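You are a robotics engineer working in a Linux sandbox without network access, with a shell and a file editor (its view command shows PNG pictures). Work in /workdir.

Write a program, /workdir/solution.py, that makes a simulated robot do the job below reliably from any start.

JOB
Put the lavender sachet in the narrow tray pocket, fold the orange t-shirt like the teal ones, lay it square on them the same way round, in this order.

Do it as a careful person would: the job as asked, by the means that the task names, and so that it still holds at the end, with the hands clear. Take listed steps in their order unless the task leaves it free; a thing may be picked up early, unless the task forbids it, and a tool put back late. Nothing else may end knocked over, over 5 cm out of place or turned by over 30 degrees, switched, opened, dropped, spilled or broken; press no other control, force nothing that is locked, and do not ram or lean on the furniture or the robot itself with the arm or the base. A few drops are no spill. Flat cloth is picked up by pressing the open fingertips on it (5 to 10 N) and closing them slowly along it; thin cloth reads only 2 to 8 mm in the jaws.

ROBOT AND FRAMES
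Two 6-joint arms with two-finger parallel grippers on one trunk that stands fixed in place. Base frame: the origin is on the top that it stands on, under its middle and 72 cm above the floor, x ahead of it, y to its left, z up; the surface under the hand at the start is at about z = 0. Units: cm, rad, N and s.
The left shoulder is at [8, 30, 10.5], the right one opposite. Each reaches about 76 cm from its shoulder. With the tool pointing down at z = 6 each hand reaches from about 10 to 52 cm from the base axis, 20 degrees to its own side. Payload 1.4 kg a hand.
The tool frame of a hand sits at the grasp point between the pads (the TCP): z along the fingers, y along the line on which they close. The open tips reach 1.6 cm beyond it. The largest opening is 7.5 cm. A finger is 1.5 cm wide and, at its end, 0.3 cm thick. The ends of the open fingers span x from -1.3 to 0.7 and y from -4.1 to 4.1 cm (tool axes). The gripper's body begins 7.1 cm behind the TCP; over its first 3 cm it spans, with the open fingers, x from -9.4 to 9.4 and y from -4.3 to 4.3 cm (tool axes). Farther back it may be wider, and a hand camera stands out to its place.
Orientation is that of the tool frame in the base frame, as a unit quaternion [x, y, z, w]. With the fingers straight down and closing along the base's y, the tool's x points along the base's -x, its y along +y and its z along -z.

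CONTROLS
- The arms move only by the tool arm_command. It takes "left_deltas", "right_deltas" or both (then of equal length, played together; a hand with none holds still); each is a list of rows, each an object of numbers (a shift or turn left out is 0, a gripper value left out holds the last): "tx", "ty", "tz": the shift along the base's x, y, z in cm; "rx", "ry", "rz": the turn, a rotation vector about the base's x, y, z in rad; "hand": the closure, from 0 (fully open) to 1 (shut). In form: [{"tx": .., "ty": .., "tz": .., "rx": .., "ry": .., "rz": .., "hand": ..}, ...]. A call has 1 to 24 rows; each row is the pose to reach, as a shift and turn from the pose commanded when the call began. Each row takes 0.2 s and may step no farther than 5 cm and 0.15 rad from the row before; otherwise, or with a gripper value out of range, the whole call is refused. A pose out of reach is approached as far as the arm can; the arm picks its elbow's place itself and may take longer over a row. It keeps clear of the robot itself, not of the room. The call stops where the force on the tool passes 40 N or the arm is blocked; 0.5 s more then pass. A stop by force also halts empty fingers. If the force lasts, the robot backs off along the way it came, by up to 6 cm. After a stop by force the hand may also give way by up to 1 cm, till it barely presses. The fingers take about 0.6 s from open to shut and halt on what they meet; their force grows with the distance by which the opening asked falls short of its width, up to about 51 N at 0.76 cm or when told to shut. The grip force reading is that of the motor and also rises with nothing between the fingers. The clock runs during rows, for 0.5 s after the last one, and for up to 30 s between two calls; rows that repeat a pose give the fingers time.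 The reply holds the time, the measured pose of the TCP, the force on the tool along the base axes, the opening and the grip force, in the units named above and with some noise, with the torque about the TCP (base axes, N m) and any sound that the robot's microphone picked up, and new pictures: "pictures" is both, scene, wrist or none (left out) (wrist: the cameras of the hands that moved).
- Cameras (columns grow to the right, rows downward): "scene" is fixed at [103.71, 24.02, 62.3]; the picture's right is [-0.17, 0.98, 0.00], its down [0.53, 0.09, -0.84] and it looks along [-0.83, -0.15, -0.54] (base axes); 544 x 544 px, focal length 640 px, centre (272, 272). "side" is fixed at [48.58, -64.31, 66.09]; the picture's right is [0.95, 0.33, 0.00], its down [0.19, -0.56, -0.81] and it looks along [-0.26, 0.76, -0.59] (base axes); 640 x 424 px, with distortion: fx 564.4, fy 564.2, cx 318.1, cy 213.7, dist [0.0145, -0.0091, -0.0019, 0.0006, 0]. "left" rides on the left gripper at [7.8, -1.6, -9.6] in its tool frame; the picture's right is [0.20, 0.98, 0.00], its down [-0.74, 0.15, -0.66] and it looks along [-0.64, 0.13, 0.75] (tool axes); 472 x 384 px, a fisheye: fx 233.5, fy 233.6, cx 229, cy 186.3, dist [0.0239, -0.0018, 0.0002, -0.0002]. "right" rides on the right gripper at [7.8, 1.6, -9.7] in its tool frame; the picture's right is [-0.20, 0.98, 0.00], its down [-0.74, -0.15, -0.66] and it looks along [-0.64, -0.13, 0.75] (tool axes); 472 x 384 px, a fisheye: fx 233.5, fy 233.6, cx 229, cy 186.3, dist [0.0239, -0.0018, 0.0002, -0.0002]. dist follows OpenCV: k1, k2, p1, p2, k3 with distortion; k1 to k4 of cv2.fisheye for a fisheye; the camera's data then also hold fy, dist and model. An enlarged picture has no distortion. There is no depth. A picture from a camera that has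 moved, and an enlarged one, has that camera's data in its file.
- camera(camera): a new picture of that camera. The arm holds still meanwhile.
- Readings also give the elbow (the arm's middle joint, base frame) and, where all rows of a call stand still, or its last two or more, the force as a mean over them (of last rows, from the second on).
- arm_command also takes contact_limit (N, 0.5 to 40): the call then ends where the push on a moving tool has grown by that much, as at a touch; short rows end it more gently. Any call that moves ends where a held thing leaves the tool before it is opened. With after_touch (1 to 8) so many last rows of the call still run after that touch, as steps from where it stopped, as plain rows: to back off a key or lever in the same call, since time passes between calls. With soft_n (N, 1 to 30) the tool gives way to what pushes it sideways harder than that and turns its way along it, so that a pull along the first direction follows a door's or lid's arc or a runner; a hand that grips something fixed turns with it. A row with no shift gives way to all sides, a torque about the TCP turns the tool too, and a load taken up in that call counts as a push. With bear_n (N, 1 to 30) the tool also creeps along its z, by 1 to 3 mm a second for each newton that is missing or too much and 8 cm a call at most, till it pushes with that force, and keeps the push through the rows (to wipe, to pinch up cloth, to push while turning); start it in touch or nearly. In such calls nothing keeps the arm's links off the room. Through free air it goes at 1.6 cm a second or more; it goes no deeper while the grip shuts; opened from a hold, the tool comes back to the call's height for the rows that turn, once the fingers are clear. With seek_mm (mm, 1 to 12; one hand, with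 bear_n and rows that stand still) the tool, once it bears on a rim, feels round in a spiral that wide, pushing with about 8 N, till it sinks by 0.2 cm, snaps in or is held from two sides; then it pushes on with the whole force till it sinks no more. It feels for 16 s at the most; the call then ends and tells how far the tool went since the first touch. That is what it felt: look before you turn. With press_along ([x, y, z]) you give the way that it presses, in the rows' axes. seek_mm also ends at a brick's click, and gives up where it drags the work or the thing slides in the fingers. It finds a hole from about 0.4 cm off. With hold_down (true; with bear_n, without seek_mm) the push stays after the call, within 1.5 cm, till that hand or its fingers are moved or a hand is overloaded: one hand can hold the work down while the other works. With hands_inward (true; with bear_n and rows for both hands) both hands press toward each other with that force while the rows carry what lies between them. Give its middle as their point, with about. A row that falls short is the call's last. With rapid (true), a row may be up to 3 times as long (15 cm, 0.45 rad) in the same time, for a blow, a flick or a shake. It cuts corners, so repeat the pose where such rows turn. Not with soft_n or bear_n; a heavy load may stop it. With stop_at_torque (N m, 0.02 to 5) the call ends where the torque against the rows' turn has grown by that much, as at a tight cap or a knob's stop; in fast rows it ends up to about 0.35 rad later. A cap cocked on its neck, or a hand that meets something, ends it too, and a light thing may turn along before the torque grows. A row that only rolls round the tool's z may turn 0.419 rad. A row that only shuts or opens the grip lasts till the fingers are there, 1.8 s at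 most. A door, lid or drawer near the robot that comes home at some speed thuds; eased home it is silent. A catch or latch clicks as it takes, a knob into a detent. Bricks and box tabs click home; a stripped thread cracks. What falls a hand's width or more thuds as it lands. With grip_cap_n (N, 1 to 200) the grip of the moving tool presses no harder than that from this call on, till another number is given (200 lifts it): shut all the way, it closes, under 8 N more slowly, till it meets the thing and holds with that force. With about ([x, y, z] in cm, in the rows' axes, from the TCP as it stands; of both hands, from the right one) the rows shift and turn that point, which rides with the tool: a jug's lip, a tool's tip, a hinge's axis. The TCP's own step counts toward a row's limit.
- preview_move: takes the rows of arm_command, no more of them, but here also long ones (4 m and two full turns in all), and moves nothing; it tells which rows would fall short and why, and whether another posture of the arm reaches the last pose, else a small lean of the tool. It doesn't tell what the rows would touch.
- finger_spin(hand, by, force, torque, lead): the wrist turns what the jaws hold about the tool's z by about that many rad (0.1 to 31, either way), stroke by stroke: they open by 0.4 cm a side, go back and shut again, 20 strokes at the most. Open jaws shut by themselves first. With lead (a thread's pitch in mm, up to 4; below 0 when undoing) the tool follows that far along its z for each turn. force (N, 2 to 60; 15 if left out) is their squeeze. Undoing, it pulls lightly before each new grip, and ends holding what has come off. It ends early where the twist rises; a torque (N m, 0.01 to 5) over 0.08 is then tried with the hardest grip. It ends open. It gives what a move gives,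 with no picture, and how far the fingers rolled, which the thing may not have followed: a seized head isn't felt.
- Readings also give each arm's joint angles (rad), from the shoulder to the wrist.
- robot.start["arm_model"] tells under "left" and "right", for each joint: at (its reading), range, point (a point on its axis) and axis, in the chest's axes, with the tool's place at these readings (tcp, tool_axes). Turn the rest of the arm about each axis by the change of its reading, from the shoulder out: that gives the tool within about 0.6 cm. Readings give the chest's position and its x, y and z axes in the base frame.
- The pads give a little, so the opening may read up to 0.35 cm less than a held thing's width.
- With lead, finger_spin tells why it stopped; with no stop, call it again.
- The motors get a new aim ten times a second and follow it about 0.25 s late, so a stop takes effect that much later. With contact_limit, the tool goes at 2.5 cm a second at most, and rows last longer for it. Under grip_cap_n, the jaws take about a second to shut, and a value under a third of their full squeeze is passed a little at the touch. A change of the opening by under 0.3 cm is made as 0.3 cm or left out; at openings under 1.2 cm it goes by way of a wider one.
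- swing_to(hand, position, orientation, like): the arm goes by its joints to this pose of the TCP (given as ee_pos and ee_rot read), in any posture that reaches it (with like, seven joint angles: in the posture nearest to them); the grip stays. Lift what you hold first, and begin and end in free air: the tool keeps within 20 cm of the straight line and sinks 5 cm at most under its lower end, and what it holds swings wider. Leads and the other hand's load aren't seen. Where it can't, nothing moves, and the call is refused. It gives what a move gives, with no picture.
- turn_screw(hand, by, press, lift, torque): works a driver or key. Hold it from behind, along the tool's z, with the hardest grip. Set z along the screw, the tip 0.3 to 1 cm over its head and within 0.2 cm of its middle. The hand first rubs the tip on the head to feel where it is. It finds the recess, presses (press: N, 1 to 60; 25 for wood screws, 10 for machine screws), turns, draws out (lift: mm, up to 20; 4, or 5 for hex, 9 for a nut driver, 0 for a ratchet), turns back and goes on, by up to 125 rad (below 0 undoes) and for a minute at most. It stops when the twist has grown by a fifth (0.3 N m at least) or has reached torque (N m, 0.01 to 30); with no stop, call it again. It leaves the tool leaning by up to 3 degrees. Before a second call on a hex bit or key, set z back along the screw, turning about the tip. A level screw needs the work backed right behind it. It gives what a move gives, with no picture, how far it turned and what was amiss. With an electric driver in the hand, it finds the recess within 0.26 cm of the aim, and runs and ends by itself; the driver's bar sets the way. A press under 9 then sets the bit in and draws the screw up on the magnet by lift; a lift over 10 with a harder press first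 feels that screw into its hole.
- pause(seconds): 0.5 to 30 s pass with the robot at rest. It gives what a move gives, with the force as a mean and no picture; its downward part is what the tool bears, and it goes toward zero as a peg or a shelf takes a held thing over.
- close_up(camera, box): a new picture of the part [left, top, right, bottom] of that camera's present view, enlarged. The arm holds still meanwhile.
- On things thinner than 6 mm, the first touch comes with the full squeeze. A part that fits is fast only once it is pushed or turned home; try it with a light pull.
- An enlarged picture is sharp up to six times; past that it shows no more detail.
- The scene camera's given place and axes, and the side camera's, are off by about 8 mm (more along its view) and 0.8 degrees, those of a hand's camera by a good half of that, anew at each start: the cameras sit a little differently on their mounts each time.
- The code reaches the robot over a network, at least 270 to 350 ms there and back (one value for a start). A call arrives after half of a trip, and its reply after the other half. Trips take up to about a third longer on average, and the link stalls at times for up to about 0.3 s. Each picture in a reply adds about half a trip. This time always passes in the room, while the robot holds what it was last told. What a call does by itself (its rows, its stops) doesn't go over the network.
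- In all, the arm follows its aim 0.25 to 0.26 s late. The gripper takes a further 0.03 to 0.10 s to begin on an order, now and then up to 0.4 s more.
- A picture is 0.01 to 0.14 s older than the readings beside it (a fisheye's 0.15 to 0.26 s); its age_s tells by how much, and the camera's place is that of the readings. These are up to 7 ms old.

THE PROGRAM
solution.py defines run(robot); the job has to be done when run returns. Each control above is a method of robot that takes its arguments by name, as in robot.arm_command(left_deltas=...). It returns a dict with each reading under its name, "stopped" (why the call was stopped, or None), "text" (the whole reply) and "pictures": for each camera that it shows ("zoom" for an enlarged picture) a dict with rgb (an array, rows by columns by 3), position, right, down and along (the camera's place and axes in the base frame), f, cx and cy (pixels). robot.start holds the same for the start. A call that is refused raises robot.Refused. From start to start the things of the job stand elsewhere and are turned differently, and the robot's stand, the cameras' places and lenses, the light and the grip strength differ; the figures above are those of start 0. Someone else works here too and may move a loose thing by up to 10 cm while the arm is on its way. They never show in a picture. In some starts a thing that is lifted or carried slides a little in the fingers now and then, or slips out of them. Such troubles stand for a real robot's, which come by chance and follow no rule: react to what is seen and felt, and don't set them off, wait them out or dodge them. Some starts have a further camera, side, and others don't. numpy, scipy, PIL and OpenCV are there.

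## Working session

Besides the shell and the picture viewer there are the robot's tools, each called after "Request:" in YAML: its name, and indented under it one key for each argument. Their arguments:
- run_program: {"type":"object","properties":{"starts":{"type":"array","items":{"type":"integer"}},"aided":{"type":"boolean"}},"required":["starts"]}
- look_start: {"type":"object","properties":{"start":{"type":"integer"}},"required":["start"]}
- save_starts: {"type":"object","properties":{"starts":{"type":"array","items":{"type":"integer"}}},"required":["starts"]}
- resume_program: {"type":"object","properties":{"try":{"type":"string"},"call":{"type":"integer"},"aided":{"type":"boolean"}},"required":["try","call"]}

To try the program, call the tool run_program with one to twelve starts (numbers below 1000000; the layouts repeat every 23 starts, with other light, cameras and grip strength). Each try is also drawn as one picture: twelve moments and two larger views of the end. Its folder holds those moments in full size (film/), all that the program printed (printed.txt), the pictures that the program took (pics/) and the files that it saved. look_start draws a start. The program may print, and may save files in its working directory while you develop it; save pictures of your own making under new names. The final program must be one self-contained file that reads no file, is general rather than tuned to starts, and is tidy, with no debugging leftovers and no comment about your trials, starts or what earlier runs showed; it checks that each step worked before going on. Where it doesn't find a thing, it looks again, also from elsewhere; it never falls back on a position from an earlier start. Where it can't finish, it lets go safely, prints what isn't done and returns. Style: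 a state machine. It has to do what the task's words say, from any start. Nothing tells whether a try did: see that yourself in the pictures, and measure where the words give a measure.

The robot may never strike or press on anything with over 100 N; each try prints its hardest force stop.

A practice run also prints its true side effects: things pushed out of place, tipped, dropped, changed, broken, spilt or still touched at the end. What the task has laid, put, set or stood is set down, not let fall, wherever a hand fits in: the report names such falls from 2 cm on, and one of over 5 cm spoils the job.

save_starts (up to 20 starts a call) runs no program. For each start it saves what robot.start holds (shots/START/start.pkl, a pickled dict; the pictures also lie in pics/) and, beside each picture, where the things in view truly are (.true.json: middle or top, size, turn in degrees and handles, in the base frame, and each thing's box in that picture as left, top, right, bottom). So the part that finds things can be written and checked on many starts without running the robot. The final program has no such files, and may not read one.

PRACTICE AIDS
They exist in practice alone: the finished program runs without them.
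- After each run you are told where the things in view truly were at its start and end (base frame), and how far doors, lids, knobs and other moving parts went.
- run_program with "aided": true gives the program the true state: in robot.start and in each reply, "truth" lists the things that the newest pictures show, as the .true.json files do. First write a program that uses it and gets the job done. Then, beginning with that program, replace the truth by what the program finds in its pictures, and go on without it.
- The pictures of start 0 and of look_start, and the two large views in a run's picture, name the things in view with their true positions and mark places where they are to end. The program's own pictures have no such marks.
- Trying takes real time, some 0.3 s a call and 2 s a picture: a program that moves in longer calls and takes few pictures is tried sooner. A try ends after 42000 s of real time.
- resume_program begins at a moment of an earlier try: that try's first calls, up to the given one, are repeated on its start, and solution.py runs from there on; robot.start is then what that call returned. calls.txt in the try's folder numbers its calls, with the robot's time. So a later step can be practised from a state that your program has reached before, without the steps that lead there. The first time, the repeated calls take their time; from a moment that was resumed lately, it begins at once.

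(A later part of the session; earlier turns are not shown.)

View /tmp/a.png

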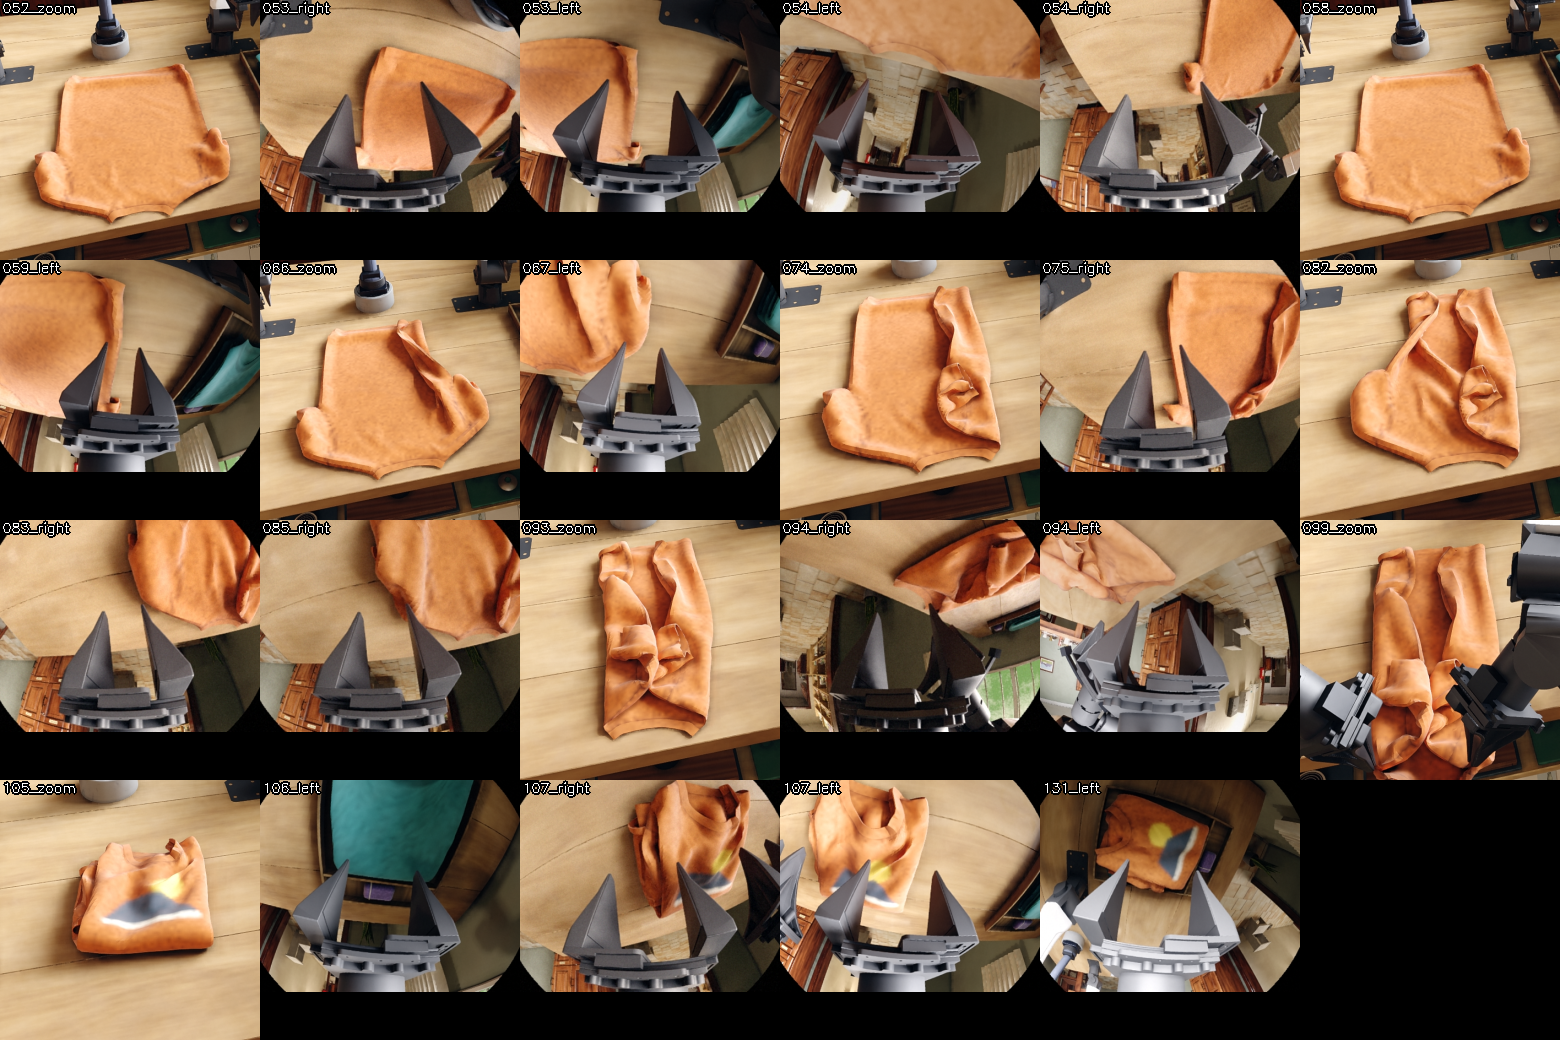

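```bash
cd /workdir && md5sum solution.py final_042.py && cat build.sh && ls src dev && awk 'length>140 {print FILENAME": "FNR}' src/*.py; diff -r src src_042
```

```text
ab59b776a5270f0e647349ca804eca94  solution.py
ab59b776a5270f0e647349ca804eca94  final_042.py
#!/bin/bash
# build.sh [extra dev files]: no arguments = the final program
cd /workdir && cat src/a_kin.py src/b_arms.py src/c_see.py src/d_job.py "$@" > solution.py
dev:
arms.py
cam.py
camerr.py
e008.py
e009.py
e010.py
e012.py
end039.txt
end041.txt
end042.txt
feas.py
fitcol.py
fitcol2.py
kin.py
lib0.py
lib1.py
mock0.py
mock1.py
mock2.py
p019.py
probe2.py
sachet_only.py
see.py
topview.py
trace.py
v014.py
v015.py
v016.py
v017.py
v018.py
v019.py
v024.py
v025.py
v027.py
v028.py
v029.py
v030.py
v031.py
v032.py
v033.py
v034.py
v036.py
v037.py
v038.py
v039.py
v040.py
vt.py
vt2.py

src:
a_kin.py
b_arms.py
c_see.py
d_job.py
diff -r src/d_job.py src_042/d_job.py
6c6
< SHIRT_LENGTH, COLLAR, OVERHANG, LEEWAY, MOST_BULGE = 42.8, 5.3, 3.0, 2.5, 1.5
---
> SHIRT_LENGTH, COLLAR, OVERHANG, LEEWAY = 42.8, 5.3, 3.0, 2.5
280c280
<     MOST_VISITS, MOST_TROUBLES, MOST_SPREADS, MOST_TUCKS = 12, 4, 4, 1
---
>     MOST_VISITS, MOST_TROUBLES, MOST_SPREADS = 12, 4, 4
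286c286
<         self.table_edge, self.hem_width, self.bulges = 0.0, 16.5, {}
---
>         self.table_edge, self.hem_width = 0.0, 16.5
288c288
<         self.to_do = ['put the sachet in the pocket', 'fold the t-shirt', 'lay it neatly on the pile']
---
>         self.to_do = ['put the sachet in the pocket', 'fold the t-shirt', 'lay it on the pile']
312c312
<                 self.smooth: self.check_stack, self.tuck_in: self.check_stack}.get(state, state)
---
>                 self.smooth: self.check_stack}.get(state, state)
796a797,804
>     def lies_square(self, view):
>         """Whether the shirt in a view has the pile's size and place."""
>         cloth = view.shirt(self.table | self.pile_middle.covers(GRID, PILE, 2.0))
>         if cloth is None or area(cloth) < 200:
>             return False
>         bounds = np.reshape(self.extents(self.pile_middle, GRID[cloth]), (2, 2))
>         return max(*abs(np.ptp(bounds, axis=1) - PILE[:2]), *abs(bounds.mean(1))) < LEEWAY
> 
801c809
<         yield self.hand_view('left', middle.point(0, -2), z, radius=16)
---
>         yield self.eyes.hand('left', z)
805,818d812
<     def lies_square(self, points):
<         """Whether the shirt with these points has the pile's size and place."""
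<         bounds = np.reshape(self.extents(self.pile_middle, points), (2, 2))
<         return max(*abs(np.ptp(bounds, axis=1) - PILE[:2]), *abs(bounds.mean(1))) < LEEWAY
< 
<     def find_bulges(self, points):
<         """For each side of the shirt that has one, the station at which cloth sticks out too far beyond that side's line."""
<         s, t, stations, bulges = self.pile_middle.s(points), self.pile_middle.t(points), np.arange(-9, 11), {}
<         for side in (1, -1):
<             reach = np.array([(side * t[abs(s - station) < 0.5]).max(initial=0.0) for station in stations])
<             if reach.max() > max(np.median(reach) + MOST_BULGE, PILE[1] / 2):
<                 bulges[side] = stations[reach.argmax()]
<         return bulges
< 
820,830c814,816
<         """The job counts as done once a view shows the shirt square on the pile, with nothing sticking out."""
<         for view in self.views_of_pile():
<             cloth = view.shirt(self.table | self.pile_middle.covers(GRID, PILE, 2.0))
<             if cloth is None or not 0.7 < area(cloth) / (PILE[0] * PILE[1]) < 1.2:
<                 continue
<             self.bulges = self.find_bulges(GRID[cloth])
<             if self.bulges:
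<                 return self.tuck_in if self.visits[self.tuck_in] < self.MOST_TUCKS else None
<             if self.lies_square(GRID[cloth]):
<                 self.done('pile')
<                 break
---
>         """Ends the job; it counts as done if a view shows the shirt square on the pile."""
>         if any(map(self.lies_square, self.views_of_pile())):
>             self.done('pile')
832,839d817
< 
<     def tuck_in(self):
<         """Pushes in the cloth that sticks out at the sides, just above the teal shirts, and pats it down."""
<         for side, station in self.bulges.items():
<             stations = np.clip(station, -4.5, 8.0) + np.array([1.5, -1.5])
<             self.nudge(self.pile_middle, stations, side * (PILE[1] / 2 - 1.2), PILE[2] + 0.8)
<             self.pat(self.pile_middle, [(s, side * 5.5) for s in stations], PILE[2] + 0.5)
<         return self.check_stack
```

```bash
cd /workdir && wc -l src/*.py && cat src/d_job.py
```

```text
  272 src/a_kin.py
  108 src/b_arms.py
  307 src/c_see.py
  843 src/d_job.py
 1530 total


# ---------------------------------------------------------------- handling cloth

PILE, TRAY, POCKET_FLOOR = (22.9, 18.9, 4.8), (33.6, 24.0, 2.4), 0.6
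SHIRT_LENGTH, COLLAR, OVERHANG, LEEWAY, MOST_BULGE = 42.8, 5.3, 3.0, 2.5, 1.5
LEVEL_REACH = 55.0
HOVER, THINNEST_HOLD, FIRM_HOLD, ALL_LAYERS = 4.8, 0.08, 0.13, 0.55
AHEAD = np.array([1.0, 0.0])

# Paths of a fold, as shares of its length and of its height.
ROUND = tuple(((1 - math.cos(a)) / 2, math.sin(a)) for a in np.arange(1, 7) * math.pi / 6)
HIGH = ((0.07, 0.38), (0.25, 0.73), (0.45, 1.0), (0.65, 1.0), (0.8, 0.9), (0.92, 0.45), (1.0, 0.0))

# Where the folded shirt is patted, from the middle of the pile: first all over, last along its thick sides.
FIRST_PATS = ((7.5, 5), (7.5, 0), (7.5, -5), (3.5, -5), (3.5, 5), (-0.5, 5), (-0.5, -5), (-4.5, -5), (-4.5, 5),
              (1.5, 0), (5.5, 4), (5.5, -4), (8.5, -5.5), (8.5, 5.5))
LAST_PATS = ((7.5, -5), (4, -5.5), (4, 5.5), (7.5, 5), (0.5, 5.5), (-3, 5.5), (-7, 5.5), (-7, -5.5), (-3, -5.5), (0.5, -5.5))


def first_workable(plan, choices):
    """The first of several choices for which `plan` finds a way."""
    for choice in choices[:-1]:
        try:
            plan(choice)
            return choice
        except Trouble:
            continue
    return choices[-1]


class Grip:
    """A corner or edge of the shirt and the way to take it: the inner finger lands `bite` from it, along `inward`.

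    While the jaws shut, the hand's dip grows by `rock`, which keeps the outer finger down at the cloth's edge.
    """

    def __init__(self, point, outward, inward, corner=False, offset=0.0, bite=3.3, opening=4.0, doubt=4.0, rock=0.0, **attitude):
        self.point, self.outward, self.inward = point, unit(outward), unit(inward)
        self.corner, self.offset, self.bite, self.opening, self.doubt, self.rock = corner, offset, bite, opening, doubt, rock
        self.attitudes = attitudes(self.inward, **attitude)

    def inside(self, depth):
        return self.point + self.offset + depth * self.inward

    def middle(self):
        return self.inside(self.bite - self.opening / 2)

    def find(self, outline, reach):
        if self.corner:
            return outline.corner(self.outward, self.point, reach)
        return outline.edge(self.point, self.outward, reach)


class HemGrip(Grip):
    """A grip on a side of the shirt that stays near enough to the hem for the hem's corner to turn over with it."""

    FROM_HEM = 6.2

    def find(self, outline, reach):
        side = super().find(outline, reach)
        if side is None:
            return None
        strip = Frame(side + 3.5 * self.inward, left_of(self.outward) * np.sign(left_of(self.outward) @ AHEAD))
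        hem = strip.s(GRID[outline.cloth & strip.covers(GRID, (24, 2))]).min(initial=0.0)
        return side + np.clip(hem + self.FROM_HEM, -1.5, 1.0) * strip.along


class Handling:
    """Looking at the shirt, taking hold of it and letting it go."""

    def __init__(self, robot):
        self.arms = Arms(robot)
        self.eyes = Eyes(self.arms)
        self.lane, self.table, self.tray = 0.0, None, None

    def outline(self, *views):
        outline = Outline()
        for view in views:
            outline.add(view, self.table)
        return outline

    def parked(self, hand):
        p = [26, self.lane + SIDE[hand] * 26, 19]
        return To(p, tool(0.3 * azimuth(hand, p)))

    def park(self):
        """Takes the hands out of the fixed camera's view of the work."""
        step = {hand: self.parked(hand) for hand in HANDS}
        if any(norm(step[hand].p - self.arms.aim[hand][0]) > 0.1 for hand in HANDS):
            apart = self.shifted(HANDS, lambda hand: [9, 3 * SIDE[hand]], 2)
            self.arms.move(*first_workable(self.arms.plan, [[step], [apart, step]]))

    def tour(self, z):
        """Views of the table from the hands, one place after another."""
        for hand, y in (('left', 40), ('left', 22), ('left', 4), ('right', -14), ('right', -32)):
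            for x in (46, 32):
                above = To([x, y, 15], tool(azimuth(hand, [x, y])), WIDE_OPEN)
                self.arms.move({hand: above, OTHER[hand]: self.parked(OTHER[hand])}, look=True)
                yield self.eyes.hand(hand, z)

    def search(self, name, find, z):
        """Looks with the hands for a thing that the fixed camera doesn't show."""
        found = next(filter(None, map(find, self.tour(z))), None)
        if found is None:
            raise Trouble(f'the {name} is not in sight')
        return found

    def scene_outline(self, z):
        """The outline in the fixed camera's picture, sharpened by an enlarged one."""
        outline = self.outline(self.eyes.scene(z))
        if outline.cloth.any():
            outline.add(self.eyes.scene(z, grown(outline.cloth, 6 * SCALE)), self.table)
        return outline

    def hand_view(self, hand, near, z, radius=9):
        """The newest view from a hand; where glare hides the colours around `near`, an enlarged one of that part."""
        view, around = self.eyes.hand(hand, z), norm(GRID - near) < radius
        return view if view.glare(around) < 0.25 else self.eyes.hand(hand, z, around & view.seen)

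    def overview(self, z=0.3):
        self.park()
        outline = self.scene_outline(z)
        if area(outline.cloth) < 100:
            outline = self.outline(*self.tour(z))
        if area(outline.cloth) < 100:
            raise Trouble('the shirt is not in sight')
        return outline

    def abreast(self, x, span, z, R=None, rows=1):
        """A step that holds the hands side by side over the lane."""
        places = {hand: [x, self.lane + SIDE[hand] * span / 2, z] for hand in HANDS}
        return {hand: To(p, R[hand] if R else tool(azimuth(hand, p)), rows=rows) for hand, p in places.items()}

    def shifted(self, hands, level, up, jaws=None, rows=1):
        """A step that shifts hands from where they are now; `level` gives each hand's shift along the table."""
        return {hand: To(off_base(hand, self.arms.aim[hand][0] + at(level(hand), up)), None, jaws, rows) for hand in hands}

    def look_closely(self, hand, grip, z=0.2, farther=0.0):
        """Moves a grip to where the hand's camera sees it, if that is within its doubt or `farther` beyond."""
        reach, outline = grip.doubt + farther, self.outline(self.hand_view(hand, grip.point, z))
        found = grip.find(outline, reach + 1)
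        if found is not None and norm(found - grip.point) < reach:
            grip.point = found
        return outline

    def keep_off_tray(self, grip, margin):
        """Shifts a grip whose outer finger would come within `margin` of the tray's wall."""
        finger = grip.inside(grip.bite - grip.opening)
        if self.tray.covers(finger, TRAY, margin):
            grip.offset = grip.offset - (self.tray.t(finger) + TRAY[1] / 2 + margin) * self.tray.across

    def pinch_attitudes(self, grips):
        return self.arms.choose({hand: ([at(grip.middle(), z) for z in (-0.5, HOVER)], *grip.attitudes) for hand, grip in grips.items()})

    def approach(self, step):
        """Comes down to a step from above, and takes pictures there."""
        self.arms.move({hand: to._replace(p=off_base(hand, to.p + 3 * UP)) for hand, to in step.items()}, step, look=True)

    def pinch(self, grips, press=0.7):
        """Takes the grips, a dict by hand, pressing the open fingertips on the cloth and closing them along it.

        The hands' cameras correct the grips, and a hand that closes on nothing looks and tries again, with a deeper bite.
        """
        arms, R = self.arms, self.pinch_attitudes(grips)
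        for hand, grip in grips.items():
            grip.inward = unit(R[hand][:2, 1] * np.sign(R[hand][:2, 1] @ grip.inward))
        empty = grips

        def step(z, opening=1.0, rows=1):
            rocked = opening * (1 - attempt / 3)
            return {hand: To(at(grip.middle(), z), lean(R[hand], grip.inward, -rocked * grip.rock), opening * grip.opening, rows)
                    for hand, grip in empty.items()}

        for attempt in range(3):
            if attempt:
                arms.move(step(0.8, rows=4), step(HOVER), look=True)
            else:
                self.approach(step(HOVER))
            for hand, grip in empty.items():
                self.look_closely(hand, grip, farther=3.0 * attempt)
                self.keep_off_tray(grip, 0.9 + 0.8 * attempt)
            self.shut(step(2.2, rows=2), step(-press, rows=3), step(-press - 0.1),
                      step(-press - 0.4 - 0.3 * attempt, 0, 5), step(-0.9, 0, 2))
            empty = {hand: grip for hand, grip in grips.items() if arms.width(hand) < FIRM_HOLD}
            if not empty:
                return
            for grip in empty.values():
                grip.bite, grip.opening = grip.bite + 1.0, min(grip.opening + 1.0, WIDE_OPEN)
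        raise Trouble('the fingers close on nothing')

    def shut(self, *steps):
        """Plays steps that end with shut jaws; cloth that escapes a finger on the way doesn't end them."""
        try:
            self.arms.move(*steps)
        except Slipped:
            self.arms.move(steps[-1], steps[-1])

    def gather(self, grips):
        """Takes a stack of layers by its sides: the inner fingers hold it down and the outer ones push its edges up to them.

        Returns the outlines that the hands saw just before.
        """
        R = self.pinch_attitudes(grips)

        def step(closure, z, rows=1):
            poses = {}
            for hand, grip in grips.items():
                opening, leant = (1 - closure) * grip.opening, lean(R[hand], grip.inward, closure * grip.rock)
                to_inner = leant[:, 1] * np.sign(leant[:2, 1] @ grip.inward) * opening / 2
                middle = grip.inside(grip.bite - 0.8 * closure) - to_inner[:2]
                poses[hand] = To(at(middle, z + abs(to_inner[2])), leant, opening, rows)
            return poses

        self.approach(step(0, HOVER))
        outlines = [self.look_closely(hand, grip, 0.8) for hand, grip in grips.items()]
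        self.shut(step(0, 2.5, 2), step(0, -0.4, 3), step(0, -0.5), step(0.5, -0.5, 4), step(1, -0.3, 4), step(1, -0.2, 2))
        return outlines

    def withdraw(self, grips, frame):
        """Opens hands that have gathered the sides of a stack, and draws them out past its edges, which spreads them again."""
        def step(share, up, rows):
            return self.shifted(grips, lambda hand: SIDE[hand] * share * (grips[hand].bite + 0.5) * frame.across, up, 3.0, rows)

        self.arms.move(step(0.25, 0.6, 4), step(1.0, 2.2, 4), step(1.15, 8, 2))

    def swing_over(self, landings, path, height, stride=3.0):
        """Carries the hands along a path to their landings, a dict of hand -> (position, orientation)."""
        steps = [{} for _ in path]
        for hand, (p, R) in landings.items():
            start, R_start = at(self.arms.aim[hand][0], 0.2), self.arms.aim[hand][1]
            for i, (share, rise) in enumerate(path):
                turned = turn((i + 1) / len(path) * turn_between(R_start, R))
                steps[i][hand] = To(start + share * (p - start) + rise * height * UP, turned @ R_start)
        self.carry(*steps, stride=stride)

    def carry(self, *steps, **options):
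        """Moves with something in the hands, and checks that it stayed there."""
        holding = [hand for hand in HANDS if self.arms.jaws[hand] == 0]
        self.arms.move(*steps, **options)
        if any(self.arms.width(hand) < THINNEST_HOLD for hand in holding):
            raise Slipped('the fingers have lost their hold')

    def let_go(self, wipes):
        """Opens the hands and draws each along its wipe, which rolls out the pinched tuft, then lifts them."""
        def step(share, up, rows):
            return self.shifted(wipes, lambda hand: share * wipes[hand], up, 2.8, rows)

        self.arms.move(step(0.4, 0.1, 3), step(1.0, 0.3, 2), step(1.25, 7.0, 2))

    @staticmethod
    def touch(frame, s, t, z, jaws, rows=1):
        """A step that brings the left fingertips, pointing down, to a place in a frame."""
        xy = frame.point(s, t)
        return {'left': To(at(xy, z + droop('left', xy)), tool(angle(frame.along)), jaws, rows)}

    def pat(self, frame, places, z):
        """Pats the cloth down to the height z with open fingers, at places (s, t) in a frame."""
        stroke = (6, 1), (0, 3), (0, 1), (5.5, 2)
        self.arms.move(self.touch(frame, *places[0], z + 9, 3.6),
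                       *(self.touch(frame, *place, z + up, 3.6, rows) for place in places for up, rows in stroke))

    def nudge(self, frame, stations, t, z):
        """Pushes in the cloth that reaches out beyond t at these stations along a frame, with the fingertips at the height z."""
        outside = t + 5.2 * np.sign(t)
        stroke = (outside, 2), (t, 4), (t, 1), (outside, 2)
        self.arms.move(self.touch(frame, stations[0], outside, z + 6, 0.6),
                       *(self.touch(frame, s, across, z, 0.6, rows) for s in stations for across, rows in stroke),
                       self.touch(frame, stations[-1], outside, z + 6, 0.6, 2))


# ---------------------------------------------------------------- the job

Part = namedtuple('Part', 'grip stations held unfolded widest crease follows ahead bite')


class Job(Handling):
    """The state machine. Each state looks, checks what came before, acts, and returns the next state."""

    MOST_VISITS, MOST_TROUBLES, MOST_SPREADS, MOST_TUCKS = 12, 4, 4, 1
    PARTS = (Part(HemGrip, (4, 7), 5.7, 15.0, 12.0, 8.2, 0.55, -0.7, 2.5), Part(Grip, (27, 30, 33), 30, 18.7, 12.0, 8.15, 0.0, 1.1, 2.8))

    def __init__(self, robot):
        super().__init__(robot)
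        self.pile = self.pile_middle = self.pocket = self.shirt = self.packet = None
        self.table_edge, self.hem_width, self.bulges = 0.0, 16.5, {}
        self.visits, self.troubles, self.folds, self.misses = Counter(), Counter(), Counter(), Counter()
        self.to_do = ['put the sachet in the pocket', 'fold the t-shirt', 'lay it neatly on the pile']

    def run(self):
        state = self.survey
        while state and self.visits[state] < self.MOST_VISITS and self.troubles[state] < self.MOST_TROUBLES:
            self.visits[state] += 1
            try:
                state = state()
            except Exception as trouble:
                print(f'{state.__name__}: {trouble}')
                self.troubles[state] += 1
                state = self.recover(state)
        self.release_all()
        print('Not done: ' + '; '.join(self.to_do) if self.to_do else 'Done.')

    def done(self, task):
        self.to_do = [other for other in self.to_do if task not in other]

    def recover(self, state):
        """Lets go, and goes back to the state that looks at how things lie now."""
        self.release_all()
        self.eyes.forget()
        return {self.spread_by_sleeves: self.take_first_sleeve, self.spread_by_hem: self.check_flat, self.check_flat: self.spread_by_hem,
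< truncated lines 316-604 >
...long, 5.5)) for hand in HANDS}
        self.approach({hand: To(p, tool(azimuth(hand, p) + 0.9 * SIDE[hand]), WIDE_OPEN) for hand, p in places.items()})
        for hand, seen in corners.items():
            found = self.outline(self.hand_view(hand, seen, 0.8)).corner(unit(SIDE[hand] * shirt.across - 1.2 * shirt.along), seen, 6)
            if found is not None:
                self.eyes.calibrate(seen, found, 0.8, weight=4.0)
                corners[hand] = found
        if self.shows_collar(outline, shirt):
            seen = self.collar_points(outline, shirt)
            found = self.collar_points(self.outline(self.view_of_collar(self.far_end(outline, shirt))), shirt)
            for hand in HANDS:
                if abs((found[hand] - corners[hand]) @ shirt.along - SHIRT_LENGTH) < 3.0:
                    self.eyes.calibrate(seen[hand], found[hand], 0.3, weight=1.5)
        self.measure(self.overview())
        return self.fold_sides

    # ---- folding

    def half_width(self, outline, hand, stations):
        """How far the shirt reaches out on a hand's side, at most, at these distances from the hem."""
        outward = SIDE[hand] * self.shirt.across
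        edges = [outline.edge(self.shirt.point(s) + 15 * outward, outward, reach=11) for s in stations]
        return max((SIDE[hand] * self.shirt.t(edge) for edge in edges if edge is not None), default=None)

    def fold_sides(self):
        """Folds in the next part of a side that still reaches out too far."""
        outline = self.overview(0.8)
        for hand in HANDS:
            for part in self.PARTS:
                reach = self.half_width(outline, hand, part.stations)
                if (reach or part.unfolded * (not self.folds[hand, part])) > part.widest and self.folds[hand, part] < 2:
                    self.folds[hand, part] += 1
                    self.fold_part(hand, part, reach or part.unfolded)
                    return self.fold_sides
        return self.fold_in_half

    def fold_part(self, hand, part, reach):
        shirt, outward = self.shirt, SIDE[hand] * self.shirt.across
        seen = shirt.point(part.held) + reach * outward
        grip = part.grip(seen, outward, -outward, bite=part.bite, opening=part.bite + 0.8)
        self.pinch({hand: grip})
        held = grip.inside(grip.bite)
        crease = part.crease + part.follows * (grip.point - seen) @ outward - 0.4 * np.clip(part.unfolded - 1.2 - reach, 0, 2.5)
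        landing = held - 2 * max((held - shirt.origin) @ outward - crease, 1.5) * outward + part.ahead * shirt.along
        height = max(3.2, 0.36 * norm(landing - grip.middle()))
        self.swing_over({hand: (at(landing, 2.3), lean(self.arms.aim[hand][1], outward, 0.45))}, ROUND, height)
        self.let_go({hand: -2.5 * outward})

    def hem_offset(self, outline, frame):
        """How far the hem's middle lies left of a frame's axis, now that the sides are folded in. Notes its width if both sides show."""
        sides = {hand: outline.edge(frame.point(4.5, SIDE[hand] * 8), SIDE[hand] * frame.across, half=2.5) for hand in HANDS}
        sides = {hand: frame.t(side) for hand, side in sides.items() if side is not None}
        if len(sides) == 2:
            self.hem_width = sides['left'] - sides['right']
        return np.clip(np.mean([t - SIDE[hand] * self.hem_width / 2 for hand, t in sides.items()] or [0.0]), -3.0, 3.0)

    def shoulders(self, outline, collar):
        """For each hand the place on the shoulder's edge that lies just within the side's crease."""
        shirt, points = self.shirt, {}
        for hand, point in collar.items():
            outward = SIDE[hand] * shirt.across
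            side = outline.edge(point + 3.2 * outward - 3.5 * shirt.along, outward, 4.5, 1.0)
            beside = 1.5 if side is None else np.clip((side - point) @ outward - 0.8, 0.0, 3.0)
            points[hand] = point + beside * outward - (0.6 + 0.55 * beside) * shirt.along
        return points

    def draw_out(self, collar):
        """Draws the shirt, held at its shoulders, away from the robot: this straightens it and makes room behind its hem.

        `collar` tells how far along the shirt's frame the hands found the collar. Returns the frame at the hem.
        """
        shirt, hem = self.shirt, collar - SHIRT_LENGTH
        within_reach = min(farthest_x(hand, p[1], 3) - 9 - p[0] for hand, (p, _) in self.arms.aim.items())
        by = max(min(22 - shirt.point(hem)[0], within_reach), 2.0)
        self.carry(self.shifted(HANDS, lambda hand: 0.3 * by * shirt.along, 2.5),
                   self.shifted(HANDS, lambda hand: by * shirt.along, 3.5), stride=2.5)
        drawn = Frame(shirt.point(hem + by), shirt.along)
        middle = drawn.point(0, self.hem_offset(self.scene_outline(1.0), drawn))
        return Frame(middle, drawn.point(SHIRT_LENGTH) - middle)

    def fold_in_half(self):
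        """Takes the shoulders, with the flaps on them, and lays the collar just beyond the hem."""
        hem, outline = self.shirt.point(0, self.hem_offset(self.overview(1.0), self.shirt)), self.overview(0.5)
        collar = self.collar_points(outline, self.shirt)
        neck = (collar['left'] + collar['right']) / 2
        shirt = self.shirt = Frame(hem, neck - hem)
        shoulders, back, outward = self.shoulders(outline, collar), -shirt.along, {hand: SIDE[hand] * shirt.across for hand in HANDS}
        grips = first_workable(self.pinch_attitudes, [
            {hand: Grip(shoulders[hand], shirt.along, back - 0.55 * outward[hand], offset=deeper * back, bite=4.0, opening=5.2, doubt=2.5,
                        rock=0.8 * dip, dip=dip, tilt=0.4, turned=[SIDE[hand]]) for hand in HANDS}
            for dip, deeper in ((0.3, 0), (0.15, 0), (0.15, 1), (0.05, 1), (0.05, 2), (0.05, 3))])
        self.pinch(grips, press=1.3)
        found = {hand: shirt.s(neck + grip.point - shoulders[hand]) for hand, grip in grips.items()}
        below_neck = {hand: found[hand] - shirt.s(grip.middle()) for hand, grip in grips.items()}
        beside = {hand: shirt.t(grip.middle()) + 0.25 * SIDE[hand] for hand, grip in grips.items()}
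        shirt = self.shirt = self.draw_out(np.mean(list(found.values())))
        landings = {hand: at(shirt.point(below_neck[hand] - OVERHANG, beside[hand]), 3.0) for hand in HANDS}

        def landing_attitudes(wipes):
            return self.arms.choose({hand: ([p, p + at(2.6 * wipes[hand], 0.6), p + at(2 * shirt.along, 4)],
                                            *attitudes(wipes[hand], 0.4, -0.2, True, [SIDE[hand]])) for hand, p in landings.items()})

        def step(along_wipe, up):
            return self.shifted(HANDS, lambda hand: along_wipe * wipes[hand], up, 3.4, 3)

        wipes = first_workable(landing_attitudes, [{hand: size * unit(back + out * outward[hand]) for hand in HANDS}
                                                   for size in (1.0, 0.4) for out in (0.15, -0.2, -0.6)])
        R = landing_attitudes(wipes)
        self.swing_over({hand: (landings[hand], R[hand]) for hand in HANDS}, HIGH, 15.5, stride=3.5)
        self.arms.move(step(0.8, 0.1), step(2.6, 0.6), step(3.0, 7.5))
        return self.check_fold

    @staticmethod
    def extents(frame, points):
        """The near, far, right and left bounds of points in a frame."""
        if not len(points):
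            raise Trouble("the folded shirt doesn't show")
        return (*np.percentile(frame.s(points), [0.5, 99]), *np.percentile(frame.t(points), [0.7, 99.3]))

    def squared(self, frame, points):
        """The frame, turned a little so that its box around the points is smallest."""
        def turned(by):
            return Frame(frame.origin, heading(angle(frame.along) + by))

        def cost(by):
            length, width = (np.ptp(np.percentile(v, [2, 98])) for v in (turned(by).s(points), turned(by).t(points)))
            return math.log(length * width) + 0.6 * by ** 2

        return turned(min(np.arange(-0.25, 0.251, 0.01), key=cost))

    def check_fold(self):
        """Turns the shirt's frame square to the folded shirt, and shifts it if the hem can't be where it was left."""
        self.packet = GRID[largest(self.overview(1.3).cloth)]
        near, far, right, left = self.extents(self.shirt, self.packet)
        if far - near > 36:
            return self.fold_in_half
        if not 17 < far - near < 28:
            raise Trouble('the shirt is not folded in half')
        shirt = self.squared(self.shirt, self.packet)
        _, far, right, left = self.extents(shirt, self.packet)
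        middle = (right + left) / 2
        self.shirt = Frame(shirt.point(np.clip(0, far - 21.5, far - 16.5), np.clip(0, middle - 1.5, middle + 1.5)), shirt.along)
        self.done('fold')
        return self.stack

    # ---- onto the pile

    def side_grip(self, hand, held, side):
        """The grip on a side of the folded shirt whose inner finger lands well within the lowest layer; after a miss, farther in."""
        inner = np.clip(self.hem_width, 15, 17.5) / 2 - 4.6 - 1.2 * min(self.misses[hand], 2)
        outward, bite = SIDE[hand] * self.shirt.across, np.clip(side - inner, 4.0, 6.6)
        return Grip(self.shirt.point(held) + side * outward, outward, -outward, offset=-max(side - inner - bite, 0) * outward, bite=bite,
                    opening=min(bite + 1.4, WIDE_OPEN), doubt=3.0, rock=0.25, dip=0.2, loose=True, turned=[SIDE[hand]], firm=2.0)

    def stack(self):
        """Lifts the folded shirt by the sides of its open end, lays it on the pile, the fold first, and draws it square."""
        self.find_pile()
        arms, shirt = self.arms, self.shirt
        near, far, right, left = self.extents(shirt, self.packet)
        held = np.clip(near + 7.7, 3.8, 5.9) + 0.8 * self.troubles[self.stack]
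        sides = self.extents(shirt, self.packet[abs(shirt.s(self.packet) - held) < 1.5])[:1:-1]
        grips = {hand: self.side_grip(hand, held, abs(t)) for hand, t in zip(HANDS, sides)}
        close_views = [shirt.s(GRID[largest(outline.cloth)]) for outline in self.gather(grips) if area(outline.cloth) > 100]
        missed = [hand for hand in HANDS if arms.width(hand) < ALL_LAYERS]
        if missed:
            self.misses.update(missed)
            arms.move(self.shifted(HANDS, lambda hand: np.zeros(2), 1.2))
            self.withdraw(grips, shirt)
            raise Trouble('the fingers missed some layers of the folded shirt')
        near = np.mean([near] + [np.clip(np.percentile(s, 0.3), near - 2, near + 2) for s in close_views])
        fingers = [grip.inside(grip.bite) for grip in grips.values()]
        start, half_span = Frame(np.mean(fingers, 0), shirt.along), norm(fingers[0] - fingers[1]) / 2 + 1.1
        end = Frame(self.pile.point(held + 0.5 - (near + far + PILE[0]) / 2, -0.35 * (right + left)),
                    heading(angle(self.pile.along) - 0.02 - 0.0022 * self.pile.origin[1]))
        hang, top = far - held, PILE[2]
        R_start = {hand: lean(arms.aim[hand][1], grip.inward, 0.1) for hand, grip in grips.items()}

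        def step(frame, s, z, rows=1, pitch=0.0):
            turned = turn(at(pitch * frame.across, 0)) @ turn([0, 0, angle(frame.along) - angle(start.along)])
            places = {hand: frame.point(s, SIDE[hand] * half_span) for hand in HANDS}
            return {hand: To(at(xy, z + droop(hand, xy)), turned @ R_start[hand], rows=rows) for hand, xy in places.items()}

        self.carry(step(start, 0.7, 4, 3), step(start, 0.3 * hang, 0.65 * hang), stride=3.0)
        self.carry(step(start, hang - 5, top + hang + 1.2), step(end, hang - 4.5, top + hang + 1.2), stride=3.2)
        self.carry(step(end, hang - 4.5, top + hang - 0.3, 2), step(end, hang - 5.5, top + 0.7 * hang), step(end, 5, top + 6.3, 1, 0.6),
                   step(end, 2.4, top + 4, 2, 0.6), step(end, 0, top + 2, 5, 0.35), stride=2.8)
        self.withdraw(grips, end)
        return self.smooth

    def smooth(self):
        """Pats the shirt flat on the pile, nudges in any flaring corner of its fold, and pats it again."""
        self.park()
        self.pat(self.pile_middle, FIRST_PATS, PILE[2] + 0.5)
        for side in (1, -1):
            self.nudge(self.pile_middle, (9.0, 6.0), side * (PILE[1] / 2 - 0.5), PILE[2] + 1.0)
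        self.pat(self.pile_middle, LAST_PATS, PILE[2] + 0.5)
        return self.check_stack

    def views_of_pile(self):
        """The pile as the left hand sees it from above, then as the fixed camera sees it."""
        middle, z = self.pile_middle, PILE[2] + 1.5
        self.arms.move({'left': To(at(middle.point(0, 2.5), 20), tool(angle(middle.along) - 1.5), WIDE_OPEN)}, look=True)
        yield self.hand_view('left', middle.point(0, -2), z, radius=16)
        self.park()
        yield self.eyes.scene(z - 0.5, Frame(middle.point(0, -5), middle.along).covers(GRID, PILE, 10.0))

    def lies_square(self, points):
        """Whether the shirt with these points has the pile's size and place."""
        bounds = np.reshape(self.extents(self.pile_middle, points), (2, 2))
        return max(*abs(np.ptp(bounds, axis=1) - PILE[:2]), *abs(bounds.mean(1))) < LEEWAY

    def find_bulges(self, points):
        """For each side of the shirt that has one, the station at which cloth sticks out too far beyond that side's line."""
        s, t, stations, bulges = self.pile_middle.s(points), self.pile_middle.t(points), np.arange(-9, 11), {}
        for side in (1, -1):
            reach = np.array([(side * t[abs(s - station) < 0.5]).max(initial=0.0) for station in stations])
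            if reach.max() > max(np.median(reach) + MOST_BULGE, PILE[1] / 2):
                bulges[side] = stations[reach.argmax()]
        return bulges

    def check_stack(self):
        """The job counts as done once a view shows the shirt square on the pile, with nothing sticking out."""
        for view in self.views_of_pile():
            cloth = view.shirt(self.table | self.pile_middle.covers(GRID, PILE, 2.0))
            if cloth is None or not 0.7 < area(cloth) / (PILE[0] * PILE[1]) < 1.2:
                continue
            self.bulges = self.find_bulges(GRID[cloth])
            if self.bulges:
                return self.tuck_in if self.visits[self.tuck_in] < self.MOST_TUCKS else None
            if self.lies_square(GRID[cloth]):
                self.done('pile')
                break
        return None

    def tuck_in(self):
        """Pushes in the cloth that sticks out at the sides, just above the teal shirts, and pats it down."""
        for side, station in self.bulges.items():
            stations = np.clip(station, -4.5, 8.0) + np.array([1.5, -1.5])
            self.nudge(self.pile_middle, stations, side * (PILE[1] / 2 - 1.2), PILE[2] + 0.8)
            self.pat(self.pile_middle, [(s, side * 5.5) for s in stations], PILE[2] + 0.5)
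        return self.check_stack


def run(robot):
    Job(robot).run()
```

```bash
cd /workdir && sed -n 308,470p src/d_job.py
```

```text
        self.release_all()
        self.eyes.forget()
        return {self.spread_by_sleeves: self.take_first_sleeve, self.spread_by_hem: self.check_flat, self.check_flat: self.spread_by_hem,
                self.sight_shirt: self.fold_sides, self.fold_in_half: self.check_fold, self.stack: self.check_fold,
                self.smooth: self.check_stack, self.tuck_in: self.check_stack}.get(state, state)

    def release_all(self):
        """Sets down what the hands hold and takes them out of the way; a step that fails is tried again."""
        for step in (self.set_down, self.open_hands, self.lift_hands, self.park):
            for _ in range(3):
                try:
                    step()
                    break
                except Trouble as trouble:
                    print(f'letting go: {trouble}')

    def set_down(self):
        arms = self.arms
        raised = [hand for hand in HANDS if arms.jaws[hand] == 0 and arms.width(hand) >= THINNEST_HOLD and arms.aim[hand][0][2] > 3.5]
        if raised:
            too_near_tray = max(arms.aim[hand][0][1] for hand in raised) - self.lane - 14
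            if too_near_tray > 0 and self.table is not None:
                arms.move(self.shifted(raised, lambda hand: np.zeros(2), 3), self.shifted(raised, lambda hand: [0, -too_near_tray], 3))
            arms.move({hand: To(at(arms.aim[hand][0], 2 + arms.space.height(arms.aim[hand][0][:2]))) for hand in raised})

    def open_hands(self):
        arms = self.arms
        shut = {hand: p for hand, (p, _) in arms.aim.items() if arms.jaws[hand] < 2.5}
        if shut:
            arms.move({hand: To(at(p, max(p[2] + 0.3, 1.0)), None, arms.width(hand) + 2.8, 3) for hand, p in shut.items()}, grip_cap_n=200)

    def lift_hands(self):
        low = [hand for hand in HANDS if self.arms.aim[hand][0][2] < 8]
        if low:
            self.arms.move(self.shifted(low, lambda hand: np.zeros(2), 7))

    # ---- the pile and the sachet

    def survey(self):
        self.find_pile()
        self.find_pocket()
        self.lane = min(np.clip(self.beside_pile(36), -14, 3), self.beside_pile(33))
        return self.stow_sachet

    def beside_pile(self, by):
        return self.pile.point(-8)[1] - by

    def find_pile(self):
        """Finds the pile and the way it is turned with the fixed camera, then its exact place with the left hand's camera."""
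        self.park()
        seen = self.eyes.scene(3.8).pile()
        self.set_pile(Frame(seen.point(-1.5), seen.along) if seen else self.search('teal pile', View.pile, 3.8))
        for _ in range(2):
            self.arms.move({'left': To(at(self.pile.point(-5), 9), tool(angle(self.pile.along)), WIDE_OPEN)}, look=True)
            close, tips = self.eyes.hand('left', 3.8).pile(), self.arms.pose('left')[0][:2]
            if close is None:
                raise Trouble("the teal pile doesn't show from close by")
            before, under_tips = self.pile, Frame(tips, self.pile.along)
            self.set_pile(Frame(under_tips.point(0.6 - close.s(tips), -0.3 - close.t(tips)), before.along))
            if norm(before.origin - self.pile.origin) < 2.5:
                break
        if seen:
            self.eyes.calibrate(seen.point(-1.5), self.pile.origin, 3.8)

    def set_pile(self, pile):
        """Takes the frame at the pile's far edge; the tray and its pocket lie around it."""
        self.pile = pile
        self.pile_middle, self.tray = (Frame(pile.point(ahead - PILE[0] / 2), pile.along) for ahead in (0.0, 3.2))
        self.pocket = Frame(pile.point(4.95), pile.along)
        self.arms.space.blocks, self.arms.space.wall = [(self.tray, TRAY), (self.pile_middle, PILE)], self.tray.origin[1] + 26

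    def find_pocket(self):
        """Looks down into the pocket, with the hand turned as it will be with the sachet."""
        place = self.pocket.origin
        self.arms.move({'left': To(at(place, 9), tool(self.sachet_yaw(place, self.pocket.across)), WIDE_OPEN)},
                       {'left': To(at(place, 6), rows=2)}, look=True)
        self.pocket = self.eyes.hand('left', TRAY[2]).pocket(self.pocket) or self.pocket

    def find_sachet(self):
        self.park()
        return self.eyes.scene(1.3).sachet() or self.search('sachet', View.sachet, 1.3)

    @staticmethod
    def sachet_yaw(xy, along):
        """The yaw at which the left hand closes across a sachet lying at xy."""
        return angle(along * np.sign(along @ heading(azimuth('left', xy) - 0.3)))

    def line_up(self, sachet):
        """Brings the left hand over the sachet, turned to close across it, and follows it if it lies elsewhere by now."""
        for _ in range(4):
            aimed, hover = sachet, 5.4 + self.arms.space.height(sachet.origin)
            self.arms.move({'left': To(at(aimed.origin, hover + 3), tool(self.sachet_yaw(aimed.origin, aimed.along)), WIDE_OPEN)},
                           {'left': To(at(aimed.origin, hover), rows=2)}, look=True)
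            sachet = self.eyes.hand('left', 1.4).sachet()
            if sachet is None:
                break
            if norm(sachet.origin - aimed.origin) < 1.4 and abs(sachet.along @ aimed.across) < 0.3:
                return sachet
        raise Trouble('the sachet is no longer where it was seen')

    def nearer_place(self, xy):
        """A place clear of the tray, toward the left arm from xy, at which that hand can point down."""
        places = [xy - by * heading(azimuth('left', xy) + swerve) for swerve in (0, 0.2, 0.4, 0.6) for by in range(2, 17)]
        return min([xy] + [p for p in places if not self.tray.covers(p, TRAY, 4.5)],
                   key=lambda p: max(norm(p - BASE['left']), 50) + 0.2 * norm(p - xy))

    def rake(self, sachet, place):
        """Lowers the fingers behind the sachet and draws it to a place."""
        out = unit(sachet.origin - place)
        behind = (3.1 * abs(out @ sachet.along) + 2.0 * abs(out @ sachet.across)) * out

        def step(xy, z, rows=1):
            return {'left': To(at(xy, z), tool(azimuth('left', xy)), 3.0, rows)}

        start, end = sachet.origin + behind + 2.8 * out, place + behind + 0.8 * out
        self.arms.move(step(sachet.origin, 7), step(start, 6), step(start, 0.3, 5), step(end, 0.0, 10), step(end + 2 * out, 8, 3))

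    def stow_sachet(self):
        """Takes the sachet across its width and sets it down in the pocket. After a miss, the fingers reach lower."""
        arms, seen, misses = self.arms, self.find_sachet(), min(self.troubles[self.stow_sachet], 2)
        sachet = self.line_up(seen)
        if self.in_pocket(sachet):
            return self.sachet_stowed()
        nearer = self.nearer_place(sachet.origin)
        if norm(sachet.origin - BASE['left']) > max(LEVEL_REACH - 2 * misses, norm(nearer - BASE['left']) + 2.5):
            self.rake(sachet, nearer)
            return self.stow_sachet
        if norm(sachet.origin - seen.origin) < 2.5:
            self.eyes.calibrate(seen.origin, sachet.origin, 1.3, weight=0.5)
        low = 0.7 - 1.5 * max(abs(arms.aim['left'][1][2, 1]) - 0.15, 0) - 0.4 * misses
        arms.move({'left': To(at(sachet.origin, arms.aim['left'][0][2] - 1), rows=2)}, {'left': To(at(sachet.origin, low), rows=5)})
        arms.move({'left': To(jaws=0)}, grip_cap_n=12)
        width = arms.width('left')
        if not 1.7 < width < 4.8:
            arms.move({'left': To(jaws=WIDE_OPEN, rows=3)}, {'left': To(at(sachet.origin, 9))})
            raise Trouble('the fingers missed the sachet')
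        self.set_in_pocket(width)
        return self.check_sachet

    def set_in_pocket(self, width):
        """Carries the sachet, which is this wide, low over the tray's wall and sets it down on the pocket's floor."""
        arms, place, gate = self.arms, self.pocket.origin, self.pocket.point(1.5, -11)
        (start, R), gripped_at = arms.aim['left'], np.clip(arms.pose('left')[0][2], 0.7, 1.5)
        first_yaw, final_yaw, high = angle(-R[:, 0]), self.sachet_yaw(place, self.pocket.across), gripped_at + 3.7
        self.carry({'left': To(at(start, high), rows=2)}, {'left': To(at(gate, high), tool((first_yaw + final_yaw) / 2))},
                   {'left': To(at(place, high), tool(final_yaw))}, stride=3.0)
        # A hand that stops too high has met a wall of the pocket.
        for shift in (0.0, 0.7, -0.7, 1.4, -1.4, 0.0):
            place = self.pocket.point(shift)
            arms.move({'left': To(at(arms.aim['left'][0], high), rows=2)}, {'left': To(at(place, high), rows=2)},
                      {'left': To(at(place, 1.3), rows=5)}, {'left': To()})
            if arms.pose('left')[0][2] < max(gripped_at + POCKET_FLOOR, 1.7) + 0.55:
                break
        arms.move({'left': To(jaws=min(width + 1.3, 4.9), rows=3)}, {'left': To(at(place, 6.5), rows=4)},
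                  {'left': To(jaws=WIDE_OPEN, rows=2)}, grip_cap_n=200, look=True)

    def in_pocket(self, sachet):
        return sachet is not None and self.pocket.covers(sachet.origin, (4.0, 16)) and abs(sachet.along @ self.pocket.along) < 0.45

    def check_sachet(self):
        return self.sachet_stowed() if self.in_pocket(self.eyes.hand('left', 1.7).sachet()) else self.stow_sachet

    def sachet_stowed(self):
```

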